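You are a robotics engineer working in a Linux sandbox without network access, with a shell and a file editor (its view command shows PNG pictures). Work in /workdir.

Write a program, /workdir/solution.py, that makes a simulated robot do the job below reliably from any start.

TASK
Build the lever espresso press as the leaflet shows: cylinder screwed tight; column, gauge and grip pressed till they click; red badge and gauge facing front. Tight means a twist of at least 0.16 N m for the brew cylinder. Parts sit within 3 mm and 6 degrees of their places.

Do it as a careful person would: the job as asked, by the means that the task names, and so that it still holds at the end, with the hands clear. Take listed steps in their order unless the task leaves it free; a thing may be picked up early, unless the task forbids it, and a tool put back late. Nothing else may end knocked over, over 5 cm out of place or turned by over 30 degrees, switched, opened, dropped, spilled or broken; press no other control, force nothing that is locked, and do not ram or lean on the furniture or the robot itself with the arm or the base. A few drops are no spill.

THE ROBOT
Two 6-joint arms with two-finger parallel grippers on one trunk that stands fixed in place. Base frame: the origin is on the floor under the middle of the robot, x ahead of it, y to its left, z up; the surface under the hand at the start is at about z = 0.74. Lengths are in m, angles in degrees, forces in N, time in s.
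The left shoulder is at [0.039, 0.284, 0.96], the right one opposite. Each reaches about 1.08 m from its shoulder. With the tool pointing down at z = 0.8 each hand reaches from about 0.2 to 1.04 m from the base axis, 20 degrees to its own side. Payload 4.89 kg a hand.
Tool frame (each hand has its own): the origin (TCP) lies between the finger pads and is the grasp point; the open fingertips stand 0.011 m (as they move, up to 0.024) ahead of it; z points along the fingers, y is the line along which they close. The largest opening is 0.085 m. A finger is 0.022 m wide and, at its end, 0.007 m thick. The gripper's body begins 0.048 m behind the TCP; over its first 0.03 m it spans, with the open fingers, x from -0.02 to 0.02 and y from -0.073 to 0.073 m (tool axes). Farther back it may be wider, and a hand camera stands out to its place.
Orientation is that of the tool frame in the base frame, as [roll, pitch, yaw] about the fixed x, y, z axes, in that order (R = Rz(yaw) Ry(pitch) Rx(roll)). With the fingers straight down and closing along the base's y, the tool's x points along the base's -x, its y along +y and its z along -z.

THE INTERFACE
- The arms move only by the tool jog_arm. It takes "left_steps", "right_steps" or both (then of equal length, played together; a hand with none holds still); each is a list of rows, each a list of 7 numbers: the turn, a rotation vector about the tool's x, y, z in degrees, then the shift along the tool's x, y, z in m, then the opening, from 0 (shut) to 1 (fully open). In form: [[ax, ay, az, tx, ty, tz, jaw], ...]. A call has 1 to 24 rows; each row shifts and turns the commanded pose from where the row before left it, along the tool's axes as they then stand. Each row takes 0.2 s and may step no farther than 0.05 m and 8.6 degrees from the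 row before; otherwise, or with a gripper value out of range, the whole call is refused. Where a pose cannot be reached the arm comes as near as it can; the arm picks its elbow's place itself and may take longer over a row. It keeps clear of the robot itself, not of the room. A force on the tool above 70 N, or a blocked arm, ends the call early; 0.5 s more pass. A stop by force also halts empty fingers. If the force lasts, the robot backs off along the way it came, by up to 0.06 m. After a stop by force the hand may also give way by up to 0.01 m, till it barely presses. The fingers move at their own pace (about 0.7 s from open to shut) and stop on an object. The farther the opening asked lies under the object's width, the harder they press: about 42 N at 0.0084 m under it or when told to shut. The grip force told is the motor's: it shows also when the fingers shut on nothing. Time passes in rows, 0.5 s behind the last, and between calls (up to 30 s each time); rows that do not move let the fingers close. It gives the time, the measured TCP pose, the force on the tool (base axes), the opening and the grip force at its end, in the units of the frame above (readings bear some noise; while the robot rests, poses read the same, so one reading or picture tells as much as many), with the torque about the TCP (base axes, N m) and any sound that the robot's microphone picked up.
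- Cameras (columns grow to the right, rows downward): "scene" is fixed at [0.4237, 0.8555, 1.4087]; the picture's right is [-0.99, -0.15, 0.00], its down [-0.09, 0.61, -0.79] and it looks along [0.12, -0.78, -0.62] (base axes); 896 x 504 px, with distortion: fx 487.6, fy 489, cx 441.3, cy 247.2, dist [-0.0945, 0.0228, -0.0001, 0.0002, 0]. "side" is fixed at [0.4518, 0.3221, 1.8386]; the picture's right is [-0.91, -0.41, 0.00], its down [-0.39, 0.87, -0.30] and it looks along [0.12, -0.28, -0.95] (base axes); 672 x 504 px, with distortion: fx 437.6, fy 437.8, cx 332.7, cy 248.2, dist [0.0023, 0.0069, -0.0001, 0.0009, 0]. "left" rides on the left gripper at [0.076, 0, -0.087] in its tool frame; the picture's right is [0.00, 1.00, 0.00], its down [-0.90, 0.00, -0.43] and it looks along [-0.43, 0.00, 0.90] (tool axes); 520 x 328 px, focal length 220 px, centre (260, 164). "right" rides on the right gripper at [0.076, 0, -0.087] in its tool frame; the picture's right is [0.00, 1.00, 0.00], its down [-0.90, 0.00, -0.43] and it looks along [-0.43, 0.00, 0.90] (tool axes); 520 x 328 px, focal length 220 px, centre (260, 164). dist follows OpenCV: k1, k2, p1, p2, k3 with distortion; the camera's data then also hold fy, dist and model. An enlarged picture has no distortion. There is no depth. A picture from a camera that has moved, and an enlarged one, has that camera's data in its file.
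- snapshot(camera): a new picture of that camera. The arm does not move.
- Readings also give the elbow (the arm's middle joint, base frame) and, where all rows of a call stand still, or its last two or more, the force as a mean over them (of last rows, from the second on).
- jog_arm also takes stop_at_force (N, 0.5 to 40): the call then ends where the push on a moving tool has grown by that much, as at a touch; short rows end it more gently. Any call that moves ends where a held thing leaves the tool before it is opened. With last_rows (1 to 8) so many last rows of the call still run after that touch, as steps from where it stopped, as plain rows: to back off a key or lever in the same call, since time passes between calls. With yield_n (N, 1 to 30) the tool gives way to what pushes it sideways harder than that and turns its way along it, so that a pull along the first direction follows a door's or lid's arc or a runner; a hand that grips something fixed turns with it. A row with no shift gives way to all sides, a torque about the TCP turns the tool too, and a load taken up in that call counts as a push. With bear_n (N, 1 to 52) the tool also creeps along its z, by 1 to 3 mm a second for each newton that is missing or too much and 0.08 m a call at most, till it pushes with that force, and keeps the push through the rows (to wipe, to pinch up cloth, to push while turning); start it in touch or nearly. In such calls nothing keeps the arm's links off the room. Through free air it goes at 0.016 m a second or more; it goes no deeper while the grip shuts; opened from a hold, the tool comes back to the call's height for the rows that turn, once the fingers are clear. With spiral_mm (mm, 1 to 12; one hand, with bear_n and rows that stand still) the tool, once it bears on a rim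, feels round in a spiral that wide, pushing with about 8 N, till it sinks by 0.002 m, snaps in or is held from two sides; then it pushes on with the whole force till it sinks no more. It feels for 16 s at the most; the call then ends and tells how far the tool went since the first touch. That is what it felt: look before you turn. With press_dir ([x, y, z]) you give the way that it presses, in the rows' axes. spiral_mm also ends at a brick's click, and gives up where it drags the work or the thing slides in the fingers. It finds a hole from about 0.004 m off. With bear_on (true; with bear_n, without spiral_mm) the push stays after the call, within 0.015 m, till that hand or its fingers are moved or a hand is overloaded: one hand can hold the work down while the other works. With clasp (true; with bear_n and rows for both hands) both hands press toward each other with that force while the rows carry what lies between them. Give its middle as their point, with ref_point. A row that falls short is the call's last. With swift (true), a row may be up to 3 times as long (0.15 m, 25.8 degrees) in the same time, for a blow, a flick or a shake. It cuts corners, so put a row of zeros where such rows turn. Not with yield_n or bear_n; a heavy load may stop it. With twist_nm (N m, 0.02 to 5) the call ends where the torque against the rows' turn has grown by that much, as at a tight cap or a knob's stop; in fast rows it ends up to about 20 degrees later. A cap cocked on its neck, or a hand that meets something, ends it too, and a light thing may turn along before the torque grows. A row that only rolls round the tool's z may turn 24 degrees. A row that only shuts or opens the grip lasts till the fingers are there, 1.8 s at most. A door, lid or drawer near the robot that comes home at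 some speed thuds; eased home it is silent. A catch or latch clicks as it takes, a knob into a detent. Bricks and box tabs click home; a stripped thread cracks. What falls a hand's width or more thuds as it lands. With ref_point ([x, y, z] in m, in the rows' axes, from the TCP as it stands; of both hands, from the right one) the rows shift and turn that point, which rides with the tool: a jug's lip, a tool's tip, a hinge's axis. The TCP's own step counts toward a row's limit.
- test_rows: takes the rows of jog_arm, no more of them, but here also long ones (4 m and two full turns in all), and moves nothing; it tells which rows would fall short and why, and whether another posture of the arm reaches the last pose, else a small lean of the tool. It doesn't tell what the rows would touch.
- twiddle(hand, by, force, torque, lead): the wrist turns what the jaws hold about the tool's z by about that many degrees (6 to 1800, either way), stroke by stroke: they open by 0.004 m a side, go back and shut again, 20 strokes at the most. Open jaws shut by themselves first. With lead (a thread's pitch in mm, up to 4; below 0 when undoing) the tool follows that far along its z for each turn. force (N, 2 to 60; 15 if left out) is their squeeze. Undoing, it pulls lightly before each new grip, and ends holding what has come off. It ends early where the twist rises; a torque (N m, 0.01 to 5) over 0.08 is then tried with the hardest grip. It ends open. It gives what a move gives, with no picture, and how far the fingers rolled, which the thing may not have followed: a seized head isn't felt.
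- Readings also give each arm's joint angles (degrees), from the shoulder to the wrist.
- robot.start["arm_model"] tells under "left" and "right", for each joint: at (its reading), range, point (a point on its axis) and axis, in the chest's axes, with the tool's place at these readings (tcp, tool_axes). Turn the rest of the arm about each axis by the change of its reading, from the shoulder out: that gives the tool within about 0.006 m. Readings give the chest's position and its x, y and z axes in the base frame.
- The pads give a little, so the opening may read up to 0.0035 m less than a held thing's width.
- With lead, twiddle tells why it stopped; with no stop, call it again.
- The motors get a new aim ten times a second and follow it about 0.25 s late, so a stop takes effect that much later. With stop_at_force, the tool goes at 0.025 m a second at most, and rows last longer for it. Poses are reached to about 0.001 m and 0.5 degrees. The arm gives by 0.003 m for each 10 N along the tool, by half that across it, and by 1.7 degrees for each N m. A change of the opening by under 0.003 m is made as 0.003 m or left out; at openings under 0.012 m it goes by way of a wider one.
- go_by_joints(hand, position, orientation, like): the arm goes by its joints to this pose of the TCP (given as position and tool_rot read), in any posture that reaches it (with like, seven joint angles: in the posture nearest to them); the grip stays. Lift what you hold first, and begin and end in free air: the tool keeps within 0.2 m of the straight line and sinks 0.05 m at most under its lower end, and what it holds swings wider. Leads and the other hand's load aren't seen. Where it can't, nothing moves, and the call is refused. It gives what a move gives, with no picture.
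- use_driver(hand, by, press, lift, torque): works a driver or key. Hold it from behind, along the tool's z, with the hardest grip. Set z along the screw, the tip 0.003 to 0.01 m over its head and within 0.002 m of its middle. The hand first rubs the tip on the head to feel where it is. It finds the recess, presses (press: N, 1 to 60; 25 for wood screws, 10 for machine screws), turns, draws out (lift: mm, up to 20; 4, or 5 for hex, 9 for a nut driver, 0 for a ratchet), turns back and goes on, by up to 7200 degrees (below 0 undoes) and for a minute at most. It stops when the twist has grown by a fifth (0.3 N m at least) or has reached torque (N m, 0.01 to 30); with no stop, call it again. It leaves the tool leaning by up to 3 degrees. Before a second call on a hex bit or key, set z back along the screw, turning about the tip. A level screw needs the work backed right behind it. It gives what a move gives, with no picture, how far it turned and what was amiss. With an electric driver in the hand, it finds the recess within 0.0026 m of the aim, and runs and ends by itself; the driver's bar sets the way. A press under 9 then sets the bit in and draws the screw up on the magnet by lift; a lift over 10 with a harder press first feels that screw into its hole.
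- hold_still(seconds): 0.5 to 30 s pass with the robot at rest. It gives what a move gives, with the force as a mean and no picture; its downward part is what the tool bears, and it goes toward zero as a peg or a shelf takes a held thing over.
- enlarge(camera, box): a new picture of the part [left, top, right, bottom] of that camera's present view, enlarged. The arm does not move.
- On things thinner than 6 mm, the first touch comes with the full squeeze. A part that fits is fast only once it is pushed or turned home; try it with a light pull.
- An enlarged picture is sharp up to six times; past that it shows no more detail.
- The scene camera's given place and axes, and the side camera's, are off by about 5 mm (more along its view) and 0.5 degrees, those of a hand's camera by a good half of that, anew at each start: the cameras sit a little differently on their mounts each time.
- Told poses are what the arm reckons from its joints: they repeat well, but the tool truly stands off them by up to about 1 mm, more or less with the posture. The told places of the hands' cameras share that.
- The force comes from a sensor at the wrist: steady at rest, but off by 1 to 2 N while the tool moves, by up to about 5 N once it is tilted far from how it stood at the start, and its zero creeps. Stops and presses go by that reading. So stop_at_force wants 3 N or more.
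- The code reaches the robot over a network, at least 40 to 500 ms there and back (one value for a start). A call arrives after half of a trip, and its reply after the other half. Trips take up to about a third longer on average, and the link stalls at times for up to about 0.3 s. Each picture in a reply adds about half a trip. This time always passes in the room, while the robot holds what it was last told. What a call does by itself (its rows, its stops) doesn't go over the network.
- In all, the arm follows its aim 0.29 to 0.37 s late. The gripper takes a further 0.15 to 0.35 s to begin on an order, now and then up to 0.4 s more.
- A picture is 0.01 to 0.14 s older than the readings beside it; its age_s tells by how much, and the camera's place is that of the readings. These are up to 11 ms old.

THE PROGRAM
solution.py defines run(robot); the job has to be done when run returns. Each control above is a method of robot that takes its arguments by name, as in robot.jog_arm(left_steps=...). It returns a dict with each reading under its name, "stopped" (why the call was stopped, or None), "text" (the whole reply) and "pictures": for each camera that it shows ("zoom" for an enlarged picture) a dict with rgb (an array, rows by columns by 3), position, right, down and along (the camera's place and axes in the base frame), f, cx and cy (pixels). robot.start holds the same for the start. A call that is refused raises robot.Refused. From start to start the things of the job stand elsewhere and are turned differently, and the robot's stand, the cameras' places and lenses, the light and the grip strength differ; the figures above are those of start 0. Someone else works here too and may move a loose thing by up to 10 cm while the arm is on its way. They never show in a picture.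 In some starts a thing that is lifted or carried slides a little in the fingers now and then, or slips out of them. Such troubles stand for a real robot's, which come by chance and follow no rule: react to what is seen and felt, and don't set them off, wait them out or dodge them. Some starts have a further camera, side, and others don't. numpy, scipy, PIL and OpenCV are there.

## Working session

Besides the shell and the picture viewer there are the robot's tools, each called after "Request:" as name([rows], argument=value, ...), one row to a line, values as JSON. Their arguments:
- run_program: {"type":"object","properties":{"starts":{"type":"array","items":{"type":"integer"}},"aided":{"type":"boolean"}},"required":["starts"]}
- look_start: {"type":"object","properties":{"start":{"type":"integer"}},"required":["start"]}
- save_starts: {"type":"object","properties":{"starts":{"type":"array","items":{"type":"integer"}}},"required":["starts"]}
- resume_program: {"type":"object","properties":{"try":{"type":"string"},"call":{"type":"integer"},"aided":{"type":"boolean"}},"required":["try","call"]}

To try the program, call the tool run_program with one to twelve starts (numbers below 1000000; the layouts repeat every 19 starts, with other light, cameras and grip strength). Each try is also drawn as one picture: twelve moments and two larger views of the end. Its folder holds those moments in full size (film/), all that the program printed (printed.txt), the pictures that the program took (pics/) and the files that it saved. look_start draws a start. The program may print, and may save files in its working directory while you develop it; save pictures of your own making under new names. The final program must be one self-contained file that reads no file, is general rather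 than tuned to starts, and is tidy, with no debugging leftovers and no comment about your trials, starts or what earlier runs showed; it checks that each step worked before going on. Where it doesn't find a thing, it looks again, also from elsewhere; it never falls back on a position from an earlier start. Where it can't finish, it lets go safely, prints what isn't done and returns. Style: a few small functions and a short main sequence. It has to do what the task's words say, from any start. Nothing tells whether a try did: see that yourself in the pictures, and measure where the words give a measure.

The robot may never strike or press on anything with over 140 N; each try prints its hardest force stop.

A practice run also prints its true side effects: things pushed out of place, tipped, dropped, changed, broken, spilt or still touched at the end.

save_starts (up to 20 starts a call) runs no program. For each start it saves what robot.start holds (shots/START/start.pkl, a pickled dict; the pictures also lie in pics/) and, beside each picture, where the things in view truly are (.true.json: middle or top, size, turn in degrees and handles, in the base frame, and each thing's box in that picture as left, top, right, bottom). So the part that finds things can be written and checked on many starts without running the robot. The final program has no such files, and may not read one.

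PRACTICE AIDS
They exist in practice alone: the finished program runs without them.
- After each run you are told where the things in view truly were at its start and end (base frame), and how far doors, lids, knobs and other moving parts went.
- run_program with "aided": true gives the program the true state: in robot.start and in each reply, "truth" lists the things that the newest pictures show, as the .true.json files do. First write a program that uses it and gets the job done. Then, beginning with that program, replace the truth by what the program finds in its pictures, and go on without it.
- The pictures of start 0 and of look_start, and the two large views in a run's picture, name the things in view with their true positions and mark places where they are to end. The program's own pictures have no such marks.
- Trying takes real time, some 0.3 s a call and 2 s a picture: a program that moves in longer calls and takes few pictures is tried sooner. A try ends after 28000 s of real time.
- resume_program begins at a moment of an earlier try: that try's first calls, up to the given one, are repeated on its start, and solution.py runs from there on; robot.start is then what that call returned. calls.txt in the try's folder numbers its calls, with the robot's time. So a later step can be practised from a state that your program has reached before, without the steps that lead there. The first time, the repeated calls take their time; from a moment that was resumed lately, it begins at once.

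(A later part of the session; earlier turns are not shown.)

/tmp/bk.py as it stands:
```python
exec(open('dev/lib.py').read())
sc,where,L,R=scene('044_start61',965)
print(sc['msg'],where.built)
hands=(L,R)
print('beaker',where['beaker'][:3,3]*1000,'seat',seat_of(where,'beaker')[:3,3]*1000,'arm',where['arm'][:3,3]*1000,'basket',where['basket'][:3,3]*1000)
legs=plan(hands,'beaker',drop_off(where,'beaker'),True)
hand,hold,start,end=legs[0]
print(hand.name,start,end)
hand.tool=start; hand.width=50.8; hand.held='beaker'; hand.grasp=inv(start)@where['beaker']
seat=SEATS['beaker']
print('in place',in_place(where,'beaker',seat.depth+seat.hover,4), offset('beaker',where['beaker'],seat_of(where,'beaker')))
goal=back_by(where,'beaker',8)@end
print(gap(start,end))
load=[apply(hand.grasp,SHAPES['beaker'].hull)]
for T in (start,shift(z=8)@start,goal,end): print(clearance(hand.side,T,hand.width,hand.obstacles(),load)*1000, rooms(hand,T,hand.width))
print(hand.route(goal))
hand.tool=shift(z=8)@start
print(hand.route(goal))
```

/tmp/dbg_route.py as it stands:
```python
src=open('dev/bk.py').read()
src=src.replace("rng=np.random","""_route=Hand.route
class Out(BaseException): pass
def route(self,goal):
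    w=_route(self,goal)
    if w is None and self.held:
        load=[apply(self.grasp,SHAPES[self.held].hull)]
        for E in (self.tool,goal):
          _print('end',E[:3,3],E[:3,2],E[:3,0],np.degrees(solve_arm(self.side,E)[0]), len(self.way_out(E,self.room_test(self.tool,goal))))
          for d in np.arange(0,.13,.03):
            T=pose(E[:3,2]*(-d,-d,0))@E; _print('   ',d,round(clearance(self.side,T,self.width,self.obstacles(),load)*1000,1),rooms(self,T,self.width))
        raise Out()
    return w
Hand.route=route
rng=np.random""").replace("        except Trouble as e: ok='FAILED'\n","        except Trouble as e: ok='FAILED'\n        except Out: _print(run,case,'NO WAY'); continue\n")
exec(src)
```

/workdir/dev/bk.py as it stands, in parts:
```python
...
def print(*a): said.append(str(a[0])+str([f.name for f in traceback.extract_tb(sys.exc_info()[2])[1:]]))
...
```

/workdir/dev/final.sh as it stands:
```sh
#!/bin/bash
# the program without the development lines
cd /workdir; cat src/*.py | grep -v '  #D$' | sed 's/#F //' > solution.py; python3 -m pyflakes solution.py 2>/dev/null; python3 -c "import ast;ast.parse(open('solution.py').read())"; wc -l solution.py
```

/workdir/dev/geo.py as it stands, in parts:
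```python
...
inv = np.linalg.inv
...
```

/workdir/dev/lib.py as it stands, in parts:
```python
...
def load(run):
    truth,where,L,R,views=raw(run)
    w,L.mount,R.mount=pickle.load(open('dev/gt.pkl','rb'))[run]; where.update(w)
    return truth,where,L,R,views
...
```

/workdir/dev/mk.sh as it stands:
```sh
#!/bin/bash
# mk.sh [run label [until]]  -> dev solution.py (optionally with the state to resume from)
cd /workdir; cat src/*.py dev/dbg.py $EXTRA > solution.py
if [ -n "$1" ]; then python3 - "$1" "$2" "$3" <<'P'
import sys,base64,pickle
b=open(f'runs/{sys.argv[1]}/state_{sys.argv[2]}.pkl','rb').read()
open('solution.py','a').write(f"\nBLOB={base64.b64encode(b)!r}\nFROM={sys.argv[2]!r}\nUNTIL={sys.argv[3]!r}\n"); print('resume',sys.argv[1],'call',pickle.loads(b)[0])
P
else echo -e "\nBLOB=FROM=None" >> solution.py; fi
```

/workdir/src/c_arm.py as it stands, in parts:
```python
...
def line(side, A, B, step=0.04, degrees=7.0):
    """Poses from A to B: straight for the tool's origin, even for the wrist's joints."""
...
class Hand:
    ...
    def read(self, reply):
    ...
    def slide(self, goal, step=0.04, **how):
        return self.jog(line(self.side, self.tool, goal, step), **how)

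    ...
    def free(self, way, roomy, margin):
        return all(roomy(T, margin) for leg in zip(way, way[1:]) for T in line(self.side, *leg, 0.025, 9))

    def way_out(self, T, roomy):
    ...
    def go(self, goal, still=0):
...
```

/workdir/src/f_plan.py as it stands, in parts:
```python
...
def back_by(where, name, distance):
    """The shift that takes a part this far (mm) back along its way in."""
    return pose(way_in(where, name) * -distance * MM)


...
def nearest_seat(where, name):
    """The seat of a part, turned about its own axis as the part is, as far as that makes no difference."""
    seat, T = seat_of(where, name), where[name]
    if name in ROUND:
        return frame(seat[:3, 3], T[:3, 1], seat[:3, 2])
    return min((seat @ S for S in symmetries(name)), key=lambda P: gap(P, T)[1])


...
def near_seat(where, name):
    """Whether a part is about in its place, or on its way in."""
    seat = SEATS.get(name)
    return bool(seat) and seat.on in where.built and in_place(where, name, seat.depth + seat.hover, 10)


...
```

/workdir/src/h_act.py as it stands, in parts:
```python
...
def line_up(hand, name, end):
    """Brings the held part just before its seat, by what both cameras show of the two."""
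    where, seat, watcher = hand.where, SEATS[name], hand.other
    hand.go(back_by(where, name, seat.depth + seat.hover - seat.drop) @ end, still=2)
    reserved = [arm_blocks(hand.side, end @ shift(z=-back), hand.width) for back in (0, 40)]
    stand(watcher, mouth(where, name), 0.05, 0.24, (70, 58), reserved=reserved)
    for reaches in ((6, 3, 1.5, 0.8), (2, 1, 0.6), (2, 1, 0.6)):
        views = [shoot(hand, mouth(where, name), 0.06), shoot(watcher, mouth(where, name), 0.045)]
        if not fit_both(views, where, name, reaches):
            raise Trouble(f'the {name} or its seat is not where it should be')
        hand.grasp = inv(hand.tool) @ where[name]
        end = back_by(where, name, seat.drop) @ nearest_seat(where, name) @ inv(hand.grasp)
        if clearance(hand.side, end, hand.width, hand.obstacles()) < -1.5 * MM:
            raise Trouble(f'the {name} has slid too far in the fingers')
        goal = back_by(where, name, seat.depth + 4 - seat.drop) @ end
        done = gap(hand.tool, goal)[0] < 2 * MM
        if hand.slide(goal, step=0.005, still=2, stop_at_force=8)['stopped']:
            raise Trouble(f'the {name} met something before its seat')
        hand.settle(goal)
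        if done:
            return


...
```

```bash
cd /workdir && export OMP_NUM_THREADS=1 OPENBLAS_NUM_THREADS=1 && python3 - <<'E'
p='/workdir/src/h_act.py'; s=open(p).read()
old="""    hand.go(back_by(where, name, seat.depth + seat.hover - seat.drop) @ end, still=2)
"""
new="""    hover = back_by(where, name, seat.depth + seat.hover - seat.drop)
    if name == 'beaker' and near_seat(where, name):  # it is only to be shifted, maybe with the brew arm right above it
        end = nearest_seat(where, name) @ inv(hand.grasp)
        hand.slide(hover @ end, step=0.005, still=2, stop_at_force=6)
    else:
        hand.go(hover @ end, still=2)
"""
assert old in s
open(p,'w').write(s.replace(old,new))
E
(CASES="5 8 8 11 14 14 18 18" SEED=3 timeout 560 python3 /tmp/dbg_route.py 032_start38 032_start34 034_start45 > /tmp/b1.txt 2>&1 &) ; CASES="5 8 8 11 14 14 18 18" SEED=4 timeout 560 python3 /tmp/dbg_route.py 033_start44 034_start46 034_start47 > /tmp/b2.txt 2>&1; sleep 10; cut -c1-200 /tmp/b1.txt /tmp/b2.txt; bash dev/mk.sh 044_start61 review
```

```text
032_start38 5 OK 3s rows 169 least -0.0 ['assemble', 'bring', 'insert', 'slide'] held beaker arm:6.2 basket:11.3 cylinder:12.1 homes [0.0, 0.0] ['plan left(60,60)']
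032_start38 8 OK 3s rows 179 least -0.0 ['assemble', 'bring', 'insert', 'slide'] held beaker arm:6.2 basket:11.3 cylinder:12.1 homes [0.0, 0.0] ['plan left(60,60)']
032_start38 8 OK 4s rows 192 least -1000.0 ['draw_back', 'let_go', 'slide'] held None table:-1000.0 leaflet:-1000.0 foot:-1000.0 homes [0.0, 0.0] ['plan left(75,75)']
032_start38 11 OK 6s rows 220 least -0.0 ['assemble', 'bring', 'insert', 'slide'] held beaker arm:5.0 grip:9.5 basket:11.6 homes [0.0, 0.0] ['plan left(60,60)']
032_start38 14 OK 3s rows 194 least -0.8 ['assemble', 'bring', 'line_up', 'slide'] held beaker column:-0.8 arm:1.6 basket:7.0 homes [0.0, 0.0] ['plan left(60,60)']
032_start38 14 OK 3s rows 158 least -0.0 ['assemble', 'bring', 'insert', 'slide'] held beaker arm:6.1 basket:11.6 cylinder:11.9 homes [0.0, 0.0] ['plan left(60,60)']
032_start38 18 OK 5s rows 179 least -0.0 ['assemble', 'bring', 'insert', 'slide'] held beaker arm:6.0 basket:11.7 cylinder:11.9 homes [0.0, 0.0] ['plan left(60,60)']
032_start38 18 OK 3s rows 142 least -0.1 ['assemble', 'bring', 'line_up', 'slide'] held beaker column:-0.1 arm:1.2 basket:7.8 homes [0.0, 0.0] ['plan left(60,60)']
032_start34 5 OK 13s rows 280 least 0.0 ['assemble', 'bring', 'insert', 'slide'] held beaker arm:5.1 grip:9.3 basket:11.4 homes [0.0, 0.0] ['plan left(60,60)']
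032_start34 8 OK 4s rows 157 least -0.2 ['assemble', 'bring', 'line_up', 'slide'] held beaker column:-0.2 arm:1.7 basket:7.8 homes [0.0, 0.0] ['plan left(60,60)']
032_start34 8 OK 3s rows 160 least 0.0 ['assemble', 'bring', 'insert', 'slide'] held beaker arm:6.2 basket:11.7 cylinder:13.0 homes [0.0, 0.0] ['plan left(60,60)']
032_start34 11 OK 7s rows 253 least 0.0 ['assemble', 'bring', 'insert', 'slide'] held beaker arm:5.1 grip:9.3 basket:11.4 homes [0.0, 0.0] ['plan left(60,60)']
032_start34 14 OK 3s rows 144 least 0.0 ['assemble', 'bring', 'insert', 'slide'] held beaker arm:6.1 basket:11.8 cylinder:13.0 homes [0.0, 0.0] ['plan left(60,60)']
032_start34 14 OK 7s rows 257 least 0.0 ['assemble', 'bring', 'insert', 'slide'] held beaker arm:5.1 grip:9.3 basket:11.4 homes [0.0, 0.0] ['plan left(60,60)']
032_start34 18 OK 5s rows 248 least 0.0 ['assemble', 'bring', 'insert', 'slide'] held beaker arm:5.1 grip:9.3 basket:11.4 homes [0.0, 0.0] ['plan left(60,60)']
032_start34 18 OK 8s rows 156 least 0.0 ['assemble', 'bring', 'insert', 'slide'] held beaker arm:12.9 grate:13.4 basket:16.9 homes [0.0, 0.0] ['plan left(60,60)']
034_start45 5 OK 4s rows 211 least 0.0 ['assemble', 'bring', 'insert', 'slide'] held beaker arm:5.6 basket:10.7 cylinder:11.9 homes [0.0, 0.0] ['plan left(60,60)']
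034_start45 8 OK 13s rows 282 least 0.0 ['assemble', 'bring', 'insert', 'slide'] held beaker arm:4.9 grip:10.2 basket:11.1 homes [0.0, 0.0] ['plan left(61,60)']
034_start45 8 OK 14s rows 281 least 0.0 ['assemble', 'bring', 'insert', 'slide'] held beaker arm:4.9 grip:10.2 basket:11.1 homes [0.0, 0.0] ['plan left(61,60)']
034_start45 11 OK 3s rows 135 least 0.0 ['assemble', 'bring', 'insert', 'slide'] held beaker arm:5.6 basket:10.7 cylinder:11.9 homes [0.0, 0.0] ['plan left(60,60)']
034_start45 14 OK 10s rows 256 least 0.0 ['assemble', 'bring', 'insert', 'slide'] held beaker arm:11.9 grate:13.4 basket:16.3 homes [0.0, 0.0] ['plan left(60,60)']
034_start45 14 OK 9s rows 232 least 0.0 ['assemble', 'bring', 'insert', 'slide'] held beaker arm:11.9 grate:13.4 basket:16.3 homes [0.0, 0.0] ['plan left(60,60)']
034_start45 18 OK 3s rows 140 least 0.0 ['assemble', 'bring', 'insert', 'slide'] held beaker arm:5.6 basket:10.7 cylinder:11.9 homes [0.0, 0.0] ['plan left(60,60)']
034_start45 18 OK 3s rows 134 least 0.0 ['assemble', 'bring', 'insert', 'slide'] held beaker arm:5.6 basket:10.7 cylinder:11.9 homes [0.0, 0.0] ['plan left(60,60)']
033_start44 5 OK 4s rows 206 least -0.0 ['assemble', 'bring', 'insert', 'slide'] held beaker arm:6.5 basket:11.0 cylinder:11.4 homes [0.0, 0.0] ['plan left(60,60)']
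033_start44 8 OK 4s rows 179 least -0.0 ['assemble', 'bring', 'insert', 'slide'] held beaker arm:5.8 basket:10.3 cylinder:11.8 homes [0.0, 0.0] ['plan left(60,60)']
033_start44 8 OK 5s rows 245 least -0.5 ['assemble', 'bring', 'let_go', 'set_jaw'] held None table:-0.5 beaker:5.5 arm:17.8 homes [0.0, 0.0] ['plan left(75,75)']
033_start44 11 OK 4s rows 238 least -0.1 ['assemble', 'bring', 'line_up', 'slide'] held beaker column:-0.1 arm:0.8 basket:5.8 homes [0.0, 0.0] ['plan left(60,60)']
033_start44 14 OK 6s rows 189 least -1.6 ['assemble', 'find', 'locate', 'inspect', 'views_of', 'look', 'stand', 'go', 'slide'] held None grip:-1.6 lever:14.7 cylinder:67.4 homes [0.0, 0.0] ['plan righ
033_start44 14 OK 3s rows 159 least -0.0 ['assemble', 'bring', 'insert', 'slide'] held beaker arm:5.7 basket:10.4 cylinder:11.6 homes [0.0, 0.0] ['plan left(60,60)']
033_start44 18 OK 7s rows 237 least -0.6 ['assemble', 'bring', 'let_go', 'set_jaw'] held None table:-0.6 beaker:5.5 arm:12.5 homes [0.0, 0.0] ['plan right(75,75)']
033_start44 18 OK 4s rows 176 least -0.1 ['assemble', 'bring', 'line_up', 'slide'] held beaker column:-0.1 arm:2.0 basket:7.4 homes [0.0, 0.0] ['plan left(60,60)']
034_start46 5 OK 5s rows 202 least 0.0 ['assemble', 'bring', 'insert', 'slide'] held beaker arm:5.9 basket:11.2 cylinder:11.8 homes [0.0, 0.0] ['plan left(60,60)']
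034_start46 8 OK 5s rows 200 least 0.0 ['assemble', 'bring', 'insert', 'slide'] held beaker arm:5.9 basket:11.2 cylinder:11.8 homes [0.0, 0.0] ['plan left(60,60)']
034_start46 8 OK 24s rows 299 least 0.0 ['assemble', 'bring', 'insert', 'slide'] held beaker grip:8.6 lever:12.3 arm:14.4 homes [0.0, 0.0] ['plan right(75,75)']
034_start46 11 OK 5s rows 187 least 0.0 ['assemble', 'bring', 'insert', 'slide'] held beaker arm:5.8 basket:11.2 cylinder:11.8 homes [0.0, 0.0] ['plan left(60,60)']
034_start46 14 OK 4s rows 186 least 0.0 ['assemble', 'bring', 'insert', 'slide'] held beaker arm:5.9 basket:11.2 cylinder:11.8 homes [0.0, 0.0] ['plan left(60,60)']
034_start46 14 OK 10s rows 670 least -1000.0 ['assemble', 'bring', 'line_up', 'slide'] held beaker table:-1000.0 leaflet:-1000.0 foot:-1000.0 homes [0.0, 0.0] ['plan right(75,75)', "Trouble: the beake
034_start46 18 OK 9s rows 250 least 0.0 ['assemble', 'bring', 'insert', 'slide'] held beaker arm:12.2 grate:13.4 basket:17.0 homes [0.0, 0.0] ['plan left(60,60)']
034_start46 18 OK 3s rows 177 least 0.0 ['assemble', 'bring', 'insert', 'slide'] held beaker arm:5.9 basket:11.2 cylinder:11.8 homes [0.0, 0.0] ['plan left(60,60)']
034_start47 5 OK 8s rows 291 least 0.0 ['assemble', 'bring', 'insert', 'slide'] held beaker arm:14.8 basket:15.8 grip:19.1 homes [0.0, 0.0] ['plan right(75,75)']
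034_start47 8 OK 9s rows 300 least 0.0 ['assemble', 'bring', 'insert', 'slide'] held beaker arm:14.8 basket:15.8 grip:19.1 homes [0.0, 0.0] ['plan right(75,75)']
034_start47 8 OK 3s rows 194 least 0.0 ['assemble', 'bring', 'insert', 'slide'] held beaker column:1.1 arm:6.3 basket:11.4 homes [0.0, 0.0] ['plan left(60,60)']
034_start47 11 OK 8s rows 304 least 0.0 ['assemble', 'bring', 'insert', 'slide'] held beaker arm:14.8 basket:15.8 grip:19.1 homes [0.0, 0.0] ['plan right(75,75)']
034_start47 14 OK 10s rows 310 least 0.0 ['assemble', 'bring', 'insert', 'slide'] held beaker arm:14.8 basket:15.8 grip:19.1 homes [0.0, 0.0] ['plan right(75,75)']
034_start47 14 OK 9s rows 307 least 0.0 ['assemble', 'bring', 'insert', 'slide'] held beaker arm:14.8 basket:15.8 grip:19.1 homes [0.0, 0.0] ['plan right(75,75)']
034_start47 18 OK 6s rows 267 least 0.0 ['assemble', 'bring', 'insert', 'slide'] held beaker arm:14.8 basket:15.8 grip:19.1 homes [0.0, 0.0] ['plan right(75,75)']
034_start47 18 OK 3s rows 138 least 0.0 ['assemble', 'bring', 'insert', 'slide'] held beaker column:1.1 arm:6.3 basket:11.4 homes [0.0, 0.0] ['plan left(60,60)']
resume 044_start61 call 947
```

```bash
cd /workdir && python3 - <<'E'
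p='/workdir/src/c_arm.py'; s=open(p).read()
old="""        return all(roomy(T, margin) for leg in zip(way, way[1:]) for T in line(self.side, *leg, 0.025, 9))
"""
new="""        step = margin + 0.005
        return all(roomy(T, margin) for leg in zip(way, way[1:]) for T in line(self.side, *leg, step, 360 * step))
"""
assert old in s
open(p,'w').write(s.replace(old,new))
E
bash dev/mk.sh 044_start61 review
```

```text
resume 044_start61 call 947
```

Request:
resume_program(try="044_start61", call=912, aided=true)

```text
start 61: the program ran to its end; ended at 2154 s after 59 calls; force stops 0; side effects: none; picture: runs/045_start61/film.png
truly, at the start (base frame, m): press foot middle [0.657, 0.007, 0.765], turned -114.0 degrees; drip pan middle [0.509, 0.358, 0.757], turned 49.0 degrees; drip grate middle [0.638, 0.294, 0.753], turned 141.0 degrees; enamel beaker middle [0.54, 0.201, 0.774], turned -141.0 degrees; brew arm middle [0.797, 0.221, 0.766], turned -39.0 degrees; press basket middle [0.514, -0.175, 0.764], turned 16.0 degrees; shower plate middle [0.552, -0.241, 0.753], turned -89.0 degrees; heat sleeve middle [0.643, -0.176, 0.764], turned 172.0 degrees; piston middle [0.64, -0.244, 0.782], turned -89.0 degrees; lever middle [0.709, -0.226, 0.759], turned 1.0 degrees; hinge pin middle [0.764, -0.299, 0.758], turned -179.0 degrees; column middle [0.739, 0.362, 0.766], turned 151.0 degrees; brew cylinder middle [0.597, -0.33, 0.777], turned 131.0 degrees; pressure gauge middle [0.805, -0.357, 0.756], turned 66.0 degrees; lever grip middle [0.761, -0.178, 0.762], turned 1.0 degrees; lever board middle [0.652, -0.244, 0.749], turned -89.0 degrees
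truly, at the end (base frame, m): press foot middle [0.573, 0.038, 0.765], turned -94.0 degrees; drip pan middle [0.556, 0.039, 0.766], turned 86.0 degrees; drip grate middle [0.556, 0.039, 0.773], turned 86.0 degrees; enamel beaker middle [0.557, 0.038, 0.803], turned -166.0 degrees; brew arm middle [0.585, 0.021, 0.869], turned -94.0 degrees; press basket middle [0.555, 0.04, 0.859], turned -92.0 degrees; shower plate middle [0.555, 0.039, 0.874], turned -72.0 degrees; heat sleeve middle [0.555, 0.04, 0.897], turned 168.0 degrees; piston middle [0.555, 0.04, 0.911], turned -67.0 degrees; lever middle [0.766, -0.272, 0.755], turned 17.0 degrees; hinge pin middle [0.872, -0.324, 0.758], turned -163.0 degrees; column middle [0.63, 0.034, 0.863], turned -94.0 degrees; brew cylinder middle [0.555, 0.04, 0.893], turned -9.0 degrees; pressure gauge middle [0.551, -0.016, 0.892], turned -94.0 degrees; lever grip middle [0.837, -0.208, 0.762], turned 16.0 degrees; frame board middle [0.646, 0.314, 0.757], turned -82.0 degrees
[947] == review clock 2015 cpu 1
[953] review: check [0.46 0.56] moved [ 9.16 -1.46 -0.11] [-0.14  0.07  0.17] vs truth [ 1.   1.4 -0.2] tilt 0
[961] review: inspect 0.64 0.58 moved [ 1.46 -0.57 -0.07] [-0.44 -0.43  0.61] vs truth [ 0.   0.2 -0.3] tilt 0
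[961] review: plan left(60,60)
[969] review: pre-grasp 0.53 moved [-0.52  0.45  0.56] [ 0.02  0.04 -0.02] vs truth [0.6 0.6 0.3] tilt 0
[973] review: width 50.8 of 51.5 force [ 1.7 -0.5  5.8]
[979] review: line up [0.55 0.67] moved [-0.05 -0.65 -0.05] [1.24 0.61 0.18] vs truth [0.  0.9 0.8] tilt 0
[986] review: line up [0.53 0.69] moved [-0.1  -0.34  0.43] [-0.21 -0.23  0.07] vs truth [0.4 0.4 0.6] tilt 1
[992] review: advance left 0.9 [ 1.8 -0.1  6.8]
[997] review: check [0.52 0.72] moved [2.14 0.22 0.45] [-0.7  -0.96 -0.19] vs truth [-0.6 -0.6  0.4] tilt 0
The press is built.
[997] == end clock 2130 cpu 18
```

View /workdir/runs/045_start61/film.png

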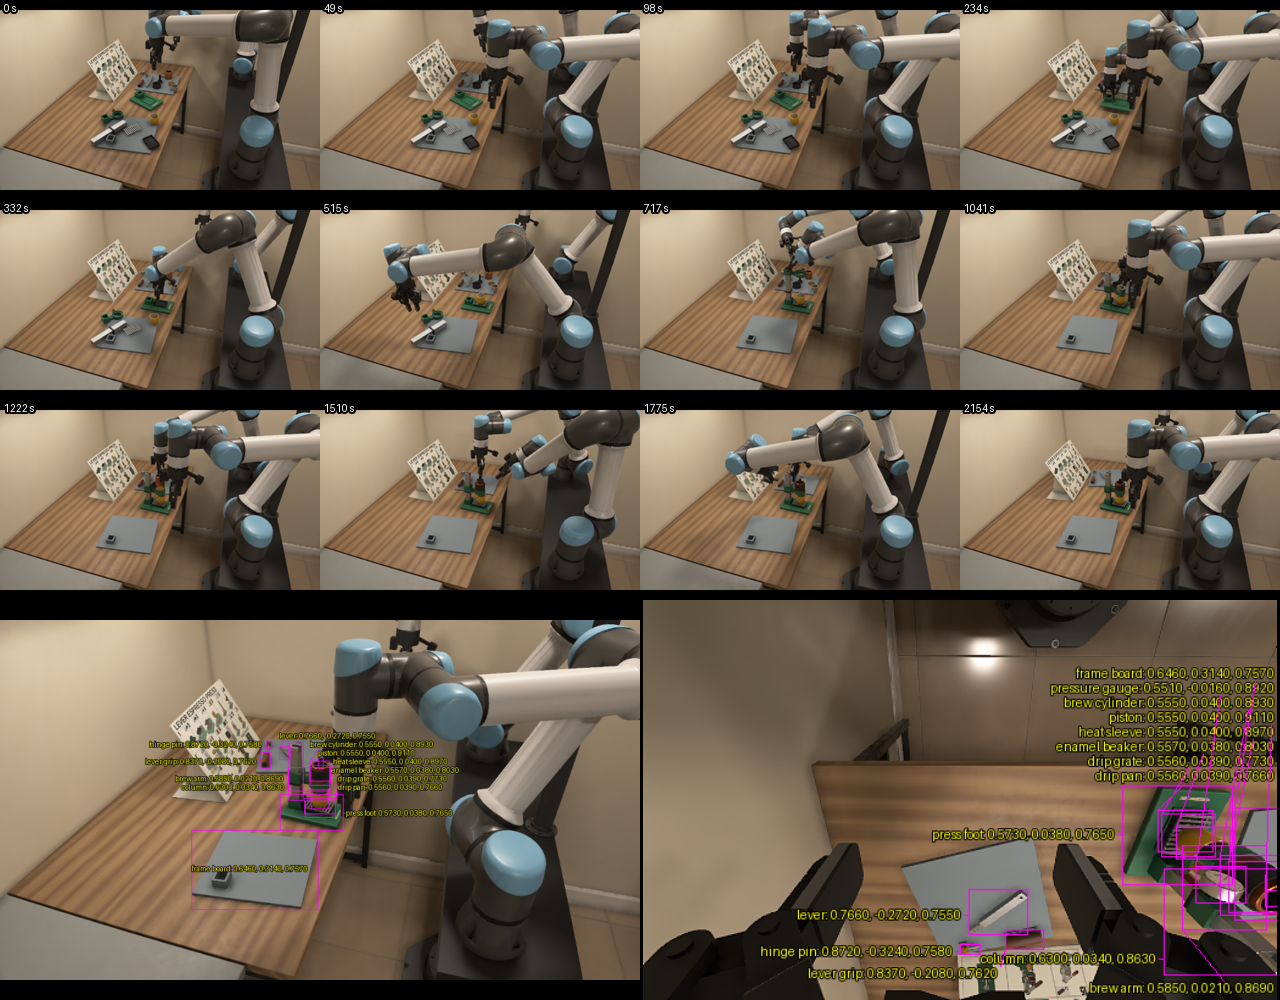

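```bash
cd /workdir && sed -n 60,100p runs/044_start61/printed.txt | cut -c1-220; python3 - <<'E'
import pickle
for l in ('basket','gauge','lever','pin','grip','review'):
    c,w,hs,st,tr=pickle.load(open(f'/workdir/runs/044_start61/state_{l}.pkl','rb'))
    print(l,c,{n:(tr[n]['centre'],tr[n]['yaw']) for n in ('lever','pin','grip','lever board')}, w['lever board'][:3,3])
E
```

```text
[723] == gauge clock 1533 cpu 42
[731] gauge: inspect 0.64 0.30 moved [0.43 0.21 0.07] [0.74 0.87 1.2 ] vs truth [ 0.4  0.1 -0.7] tilt 103
[731] gauge: plan right(7,53) left(52,1)
[734] gauge: pre-grasp 0.58 moved [-0.38 -0.01  0.38] [-0.15 -0.07  0.02] vs truth [ 0.6 -0.4 -0.8] tilt 103
[738] gauge: width 39.9 of 40.2 force [-1.2 -0.6 -0.4]
[747] gauge: pre-grasp 0.66 moved [ 0.16 -0.19  0.43] [-0.1  -0.08 -0.08] vs truth [0.4 1.  0.7] tilt 52
[751] gauge: width 18.2 of 18 force [-0.8  2.1 -0.2]
[761] gauge: line up [0.66 0.63] moved [ 0.36 -0.37 -0.68] [-0.22 -0.66 -0.23] vs truth [ 0.1 -0.4  0.5] tilt 1
[768] gauge: line up [0.65 0.62] moved [ 0.03 -0.06 -0.24] [ 0.23 -0.13  0.18] vs truth [0.1 0.4 0.3] tilt 2
[774] gauge: advance left 5.6 [-0.6 -0.9 -0.7]
[775] gauge: push left 1.0 [-1.1 -0.3  6.9]
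[776] gauge: advance left 1.0 [-0.3  0.2  0.8]
[777] gauge: bear 15 z 919.7 force [-1.6 -0.5 13.8]
[778] gauge: bear 28 z 919.2 force [-3.6  1.6 26.8]
   [779] SOUND ['heard: snap']
[779] gauge: bear 40 z 917.3 force [-6.   2.6 38.8]
[784] gauge: check [0.71 0.6 ] moved [ 0.27  0.02 -0.51] [0.48 0.77 0.37] vs truth [ 0.8 -0.3  0.6] tilt 1
[784] == lever clock 1675 cpu 56
[791] lever: inspect 0.80 0.67 moved [0.68 0.41 0.23] [0.29 0.27 0.87] vs truth [ 1.3 -0.3 -0.4] tilt 90
[791] lever: plan right(1,2)
[795] lever: pre-grasp 0.84 moved [-0.57 -0.66  0.01] [-0.19 -0.14  0.04] vs truth [ 0.8 -0.3 -1.1] tilt 90
[802] lever: width 11.9 of 11.6 force [-0.7  0.2 -0.4]
[810] lever: line up [0.75 0.66] moved [ 0.27  0.41 -0.49] [ 0.34 -0.16  1.57] vs truth [-0.2 -0.3 -0.7] tilt 92
[817] lever: line up [0.75 0.63] moved [ 0.13 -0.42 -0.56] [-0.18 -0.14  0.28] vs truth [ 0.3  0.1 -0.3] tilt 92
[823] lever: advance left 22.1 [-1.3  0.7  0.5]
[824] lever: push left 22.1 [-1.7  0.4  3.8]
[825] lever: felt the right tool went since the first touch: [0.0017, -0.001, -0.0206] | stopped in row 4 (right hand): it sank and bears again, or is held from two sides
[825] lever: spiral left -1.6 [-0.8 -0.4  0.2]
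[825] lever: advance left -1.6 [-0.8 -0.4  0.2]
[826] lever: backed [ 0.54 -1.74 -0.67] [-1.9  0.1  0. ]
[834] lever: check [0.73 0.59] moved [-0.2  -0.51 -0.54] [0.27 0.17 0.25] vs truth [ 0.2  0.  -0.2] tilt 92
[834] == pin clock 1782 cpu 62
[843] pin: inspect 0.73 0.71 moved [-0.6   0.05 -0.59] [ 4.12 -2.22  3.31] vs truth [ 0.5  0.1 -0.5] tilt 90
[843] pin: plan right(3,15)
[846] pin: pre-grasp 0.63 moved [ 0.34 -0.18  0.36] [0.17 0.24 0.  ] vs truth [ 0.1  0.4 -0.6] tilt 90
[849] pin: width 17.5 of 17.7 force [-1.1 -0.4  0.8]
[854] pin: line up [0.54 0.59] moved [-0.08  0.67  0.14] [-1.95 -0.36 -0.06] vs truth [-0.   0.1 -0.1] tilt 92
[861] pin: line up [0.57 0.59] moved [ 0.2  -0.08  0.24] [ 1.21  0.17 -0.14] vs truth [0.4 1.  0. ] tilt 90
[869] pin: advance left 0.2 [-2.1 -1.6  0.5]
[877] pin: check [0.69 0.71] moved [ 0.23 -0.11 -0.45] [-1.3   0.5   0.02] vs truth [ 0.   0.4 -0.1] tilt 92
[877] == grip clock 1872 cpu 70
basket 451 {'lever': ([0.709, -0.226, 0.759], 1.0), 'pin': ([0.764, -0.299, 0.758], -179.0), 'grip': ([0.761, -0.178, 0.762], 1.0), 'lever board': ([0.652, -0.244, 0.749], -89.0)} [ 0.65178008 -0.2438752   0.73980759]
gauge 723 {'lever': ([0.709, -0.226, 0.759], 1.0), 'pin': ([0.764, -0.299, 0.758], -179.0), 'grip': ([0.761, -0.178, 0.762], 1.0), 'lever board': ([0.652, -0.244, 0.749], -89.0)} [ 0.65178008 -0.2438752   0.73980759]
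lever 784 {'lever': ([0.709, -0.226, 0.759], 1.0), 'pin': ([0.764, -0.299, 0.758], -179.0), 'grip': ([0.761, -0.178, 0.762], 1.0), 'lever board': ([0.652, -0.244, 0.749], -89.0)} [ 0.65178008 -0.2438752   0.73980759]
pin 834 {'lever': ([0.562, 0.039, 0.953], -94.0), 'pin': ([0.764, -0.299, 0.758], -179.0), 'grip': ([0.761, -0.178, 0.762], 1.0), 'lever board': ([0.652, -0.244, 0.749], -89.0)} [ 0.65178008 -0.2438752   0.73980759]
grip 877 {'lever': ([0.562, 0.039, 0.953], -94.0), 'pin': ([0.63, 0.025, 0.955], 7.0), 'grip': ([0.761, -0.178, 0.762], 1.0), 'lever board': ([0.652, -0.244, 0.749], -89.0)} [ 0.65178008 -0.2438752   0.73980759]
review 947 {'lever': ([0.562, 0.039, 0.953], -94.0), 'pin': ([0.63, 0.025, 0.955], 7.0), 'grip': ([0.481, 0.045, 0.951], -94.0), 'lever board': ([0.652, -0.244, 0.749], -89.0)} [ 0.65178008 -0.2438752   0.73980759]
```

```bash
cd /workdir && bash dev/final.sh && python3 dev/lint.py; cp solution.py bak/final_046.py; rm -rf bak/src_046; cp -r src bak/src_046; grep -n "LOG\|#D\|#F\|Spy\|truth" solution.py
```

```text
1918 solution.py
long function fit 35
long function stand 30
long function meeting 27
long function plan 32
long function line_up 26
```

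Request:
run_program(starts=[65,66,67,68])

```text
start 65: the program ran to its end; ended at 1738 s after 778 calls; force stops 0; side effects: none; picture: runs/046_start65/film.png
truly, at the start (base frame, m): press foot middle [0.603, -0.061, 0.765], turned 57.0 degrees; drip pan middle [0.472, 0.349, 0.754], turned -5.0 degrees; drip grate middle [0.574, 0.346, 0.75], turned -90.0 degrees; enamel beaker middle [0.508, 0.099, 0.774], turned -64.0 degrees; brew arm middle [0.699, 0.143, 0.766], turned -87.0 degrees; press basket middle [0.572, -0.447, 0.764], turned 3.0 degrees; shower plate middle [0.532, -0.332, 0.753], turned 32.0 degrees; heat sleeve middle [0.601, -0.222, 0.764], turned 68.0 degrees; piston middle [0.606, -0.361, 0.782], turned 33.0 degrees; lever middle [0.668, -0.326, 0.759], turned 1.0 degrees; hinge pin middle [0.723, -0.399, 0.758], turned -179.0 degrees; column middle [0.583, 0.182, 0.766], turned -173.0 degrees; brew cylinder middle [0.468, -0.455, 0.774], turned -40.0 degrees; pressure gauge middle [0.737, -0.485, 0.753], turned -177.0 degrees; lever grip middle [0.72, -0.277, 0.762], turned 1.0 degrees; frame board middle [0.632, 0.227, 0.757], turned -87.0 degrees
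truly, at the end (base frame, m): press foot middle [0.55, -0.057, 0.765], turned -90.0 degrees; drip pan middle [0.533, -0.058, 0.766], turned -90.0 degrees; drip grate middle [0.532, -0.058, 0.773], turned -90.0 degrees; enamel beaker middle [0.532, -0.057, 0.803], turned -68.0 degrees; brew arm middle [0.563, -0.073, 0.869], turned -90.0 degrees; press basket middle [0.533, -0.057, 0.858], turned 55.0 degrees; shower plate middle [0.532, -0.057, 0.873], turned 64.0 degrees; heat sleeve middle [0.531, -0.057, 0.897], turned 89.0 degrees; piston middle [0.531, -0.057, 0.911], turned 69.0 degrees; lever middle [0.539, -0.057, 0.953], turned -90.0 degrees; hinge pin middle [0.607, -0.067, 0.955], turned 169.0 degrees; column middle [0.608, -0.057, 0.863], turned -90.0 degrees; brew cylinder middle [0.532, -0.057, 0.893], turned 160.0 degrees; pressure gauge middle [0.532, -0.113, 0.892], turned -90.0 degrees; lever grip middle [0.458, -0.057, 0.951], turned -90.0 degrees; lever board middle [0.611, -0.343, 0.749], turned -89.0 degrees
The press is built.

start 66: the program ran to its end; ended at 1961 s after 920 calls; force stops 0; side effects: none; picture: runs/046_start66/film.png
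truly, at the start (base frame, m): press foot middle [0.366, 0.044, 0.765], turned -77.0 degrees; drip pan middle [0.273, 0.435, 0.757], turned -51.0 degrees; drip grate middle [0.32, 0.31, 0.753], turned -90.0 degrees; enamel beaker middle [0.308, 0.123, 0.765], turned 8.0 degrees; brew arm middle [0.46, 0.285, 0.766], turned 168.0 degrees; press basket middle [0.384, -0.242, 0.764], turned 152.0 degrees; shower plate middle [0.279, -0.237, 0.753], turned 101.0 degrees; heat sleeve middle [0.403, -0.158, 0.764], turned -96.0 degrees; piston middle [0.37, -0.446, 0.754], turned 7.0 degrees; lever middle [0.464, -0.237, 0.759], turned -6.0 degrees; hinge pin middle [0.509, -0.316, 0.758], turned 174.0 degrees; column middle [0.477, 0.458, 0.763], turned 109.0 degrees; brew cylinder middle [0.31, -0.131, 0.777], turned -179.0 degrees; pressure gauge middle [0.484, -0.37, 0.758], turned -69.0 degrees; lever grip middle [0.521, -0.195, 0.762], turned -6.0 degrees; press leaflet middle [0.725, -0.209, 0.873], turned -75.0 degrees
truly, at the end (base frame, m): press foot middle [0.442, 0.003, 0.765], turned -90.0 degrees; drip pan middle [0.425, 0.003, 0.766], turned -90.0 degrees; drip grate middle [0.426, 0.003, 0.773], turned -90.0 degrees; enamel beaker middle [0.426, 0.004, 0.803], turned 76.0 degrees; brew arm middle [0.455, -0.014, 0.869], turned -90.0 degrees; press basket middle [0.425, 0.003, 0.858], turned -179.0 degrees; shower plate middle [0.425, 0.003, 0.873], turned 130.0 degrees; heat sleeve middle [0.424, 0.002, 0.897], turned -76.0 degrees; piston middle [0.424, 0.002, 0.911], turned -57.0 degrees; lever middle [0.431, 0.002, 0.953], turned -90.0 degrees; hinge pin middle [0.499, -0.007, 0.955], turned 168.0 degrees; column middle [0.5, 0.002, 0.863],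 turned -90.0 degrees; brew cylinder middle [0.424, 0.002, 0.893], turned 36.0 degrees; pressure gauge middle [0.424, -0.054, 0.892], turned -90.0 degrees; lever grip middle [0.35, 0.003, 0.951], turned -90.0 degrees; lever board middle [0.405, -0.247, 0.749], turned -96.0 degrees
Trouble: the column met something before its seat.
The press is built.

start 67: the program ran to its end; ended at 1580 s after 795 calls; force stops 0; side effects: none; picture: runs/046_start67/film.png
truly, at the start (base frame, m): press foot middle [0.555, 0.038, 0.765], turned 171.0 degrees; drip pan middle [0.406, 0.441, 0.756], turned 8.0 degrees; drip grate middle [0.403, 0.276, 0.753], turned -84.0 degrees; enamel beaker middle [0.398, 0.122, 0.765], turned -8.0 degrees; brew arm middle [0.586, 0.253, 0.766], turned -17.0 degrees; press basket middle [0.456, -0.358, 0.764], turned 94.0 degrees; shower plate middle [0.424, -0.235, 0.753], turned 150.0 degrees; heat sleeve middle [0.499, -0.121, 0.764], turned 91.0 degrees; piston middle [0.378, -0.159, 0.782], turned 61.0 degrees; lever middle [0.563, -0.224, 0.759], turned 0.0 degrees; hinge pin middle [0.616, -0.298, 0.758], turned -180.0 degrees; column middle [0.546, 0.408, 0.766], turned 116.0 degrees; brew cylinder middle [0.64, -0.38, 0.773], turned 44.0 degrees; pressure gauge middle [0.359, -0.275, 0.757], turned -115.0 degrees; lever grip middle [0.616, -0.177, 0.762], turned 0.0 degrees; press leaflet middle [0.828, -0.238, 0.873], turned -79.0 degrees
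truly, at the end (base frame, m): press foot middle [0.553, 0.043, 0.765], turned -90.0 degrees; drip pan middle [0.536, 0.043, 0.766], turned -90.0 degrees; drip grate middle [0.536, 0.043, 0.773], turned -90.0 degrees; enamel beaker middle [0.536, 0.044, 0.803], turned 41.0 degrees; brew arm middle [0.566, 0.026, 0.869], turned -90.0 degrees; press basket middle [0.536, 0.042, 0.859], turned 132.0 degrees; shower plate middle [0.536, 0.042, 0.874], turned 169.0 degrees; heat sleeve middle [0.534, 0.042, 0.897], turned 98.0 degrees; piston middle [0.534, 0.043, 0.911], turned 86.0 degrees; lever middle [0.542, 0.043, 0.953], turned -90.0 degrees; hinge pin middle [0.611, 0.033, 0.955], turned 11.0 degrees; column middle [0.61, 0.043, 0.863], turned -90.0 degrees; brew cylinder middle [0.535, 0.043, 0.893], turned -43.0 degrees; pressure gauge middle [0.535, -0.013, 0.892], turned -89.0 degrees; lever grip middle [0.46, 0.043, 0.951], turned -90.0 degrees; lever board middle [0.505, -0.24, 0.749], turned -90.0 degrees
The press is built.

start 68: the program ran to its end; ended at 2085 s after 877 calls; force stops 0; side effects: none; picture: runs/046_start68/film.png
truly, at the start (base frame, m): press foot middle [0.563, 0.029, 0.765], turned 84.0 degrees; drip pan middle [0.418, 0.443, 0.757], turned -176.0 degrees; drip grate middle [0.481, 0.269, 0.753], turned -109.0 degrees; enamel beaker middle [0.478, 0.124, 0.765], turned -174.0 degrees; brew arm middle [0.712, 0.282, 0.764], turned 9.0 degrees; press basket middle [0.461, -0.144, 0.764], turned 52.0 degrees; shower plate middle [0.44, -0.222, 0.752], turned -79.0 degrees; heat sleeve middle [0.654, -0.378, 0.761], turned -2.0 degrees; piston middle [0.515, -0.254, 0.782], turned 113.0 degrees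; lever middle [0.642, -0.22, 0.759], turned 2.0 degrees; hinge pin middle [0.698, -0.292, 0.758], turned -178.0 degrees; column middle [0.612, 0.236, 0.766], turned 166.0 degrees; brew cylinder middle [0.451, -0.379, 0.773], turned -105.0 degrees; pressure gauge middle [0.594, -0.232, 0.758], turned 180.0 degrees; lever grip middle [0.693, -0.171, 0.762], turned 2.0 degrees; frame board middle [0.555, 0.31, 0.757], turned -90.0 degrees
truly, at the end (base frame, m): press foot middle [0.634, 0.021, 0.765], turned -90.0 degrees; drip pan middle [0.616, 0.021, 0.766], turned 90.0 degrees; drip grate middle [0.617, 0.021, 0.773], turned -90.0 degrees; enamel beaker middle [0.617, 0.021, 0.803], turned -89.0 degrees; brew arm middle [0.647, 0.005, 0.869], turned -91.0 degrees; press basket middle [0.616, 0.022, 0.858], turned 68.0 degrees; shower plate middle [0.616, 0.022, 0.873], turned -70.0 degrees; heat sleeve middle [0.615, 0.022, 0.897], turned 71.0 degrees; piston middle [0.616, 0.021, 0.911], turned 135.0 degrees; lever middle [0.622, 0.021, 0.953], turned -90.0 degrees; hinge pin middle [0.691, 0.011, 0.955], turned 10.0 degrees; column middle [0.691, 0.021, 0.863], turned -91.0 degrees; brew cylinder middle [0.616, 0.022, 0.893], turned 135.0 degrees; pressure gauge middle [0.615, -0.034, 0.892], turned -91.0 degrees; lever grip middle [0.541, 0.021, 0.951], turned -90.0 degrees; frame board middle [0.555, 0.31, 0.757], turned -90.0 degrees
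Trouble: the pan slipped out of the fingers.
Trouble: the basket slipped out of the fingers.
Trouble: the plate slipped out of the fingers.
Trouble: the fingers missed the grip.
The press is built.
```

View /workdir/runs/046_start68/film.png

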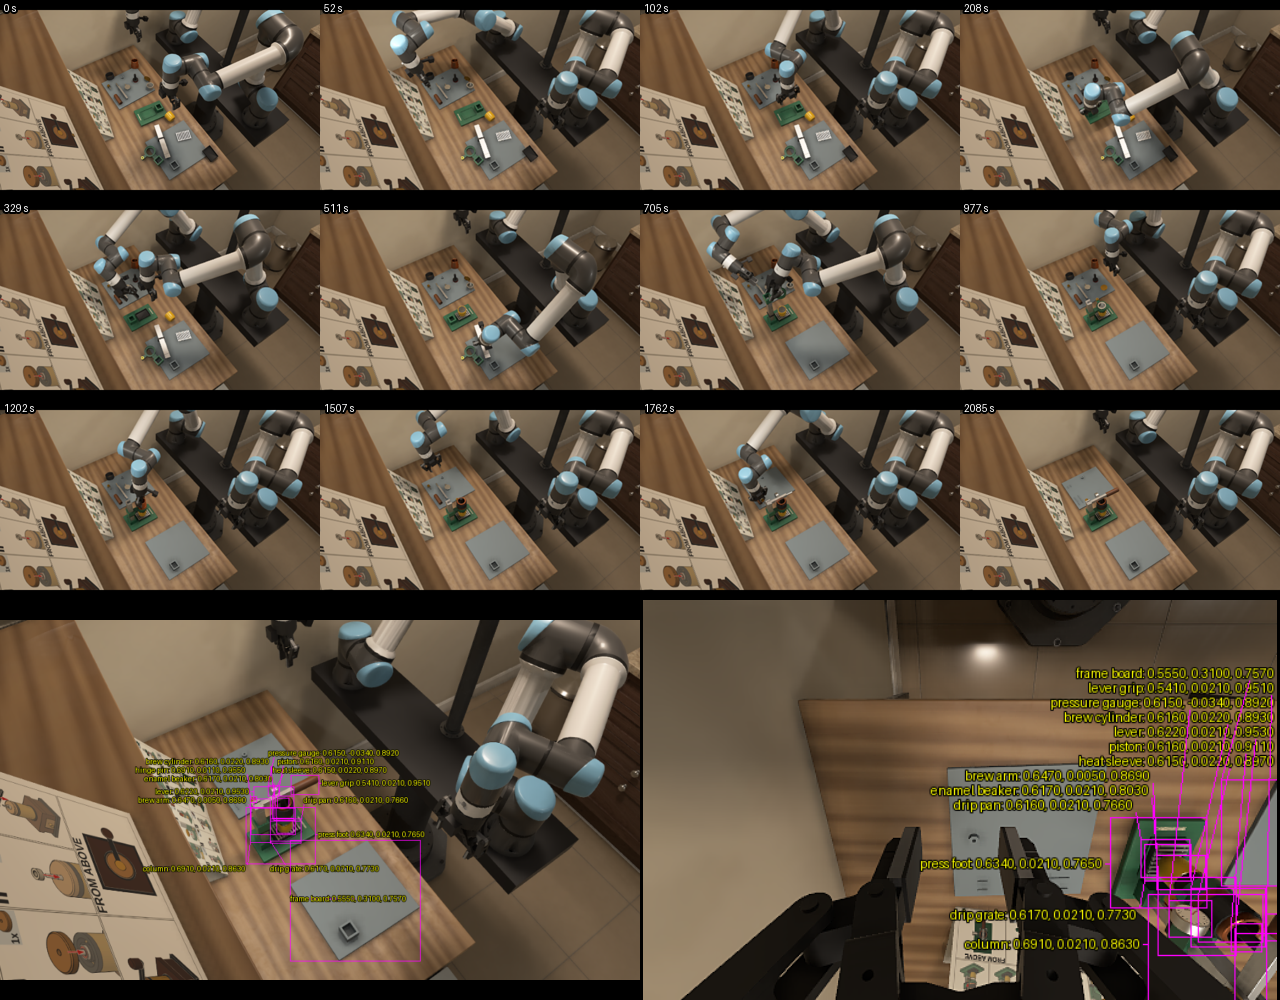

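```bash
cd /workdir; cmp solution.py bak/final_046.py
```

```text
(no output)
```

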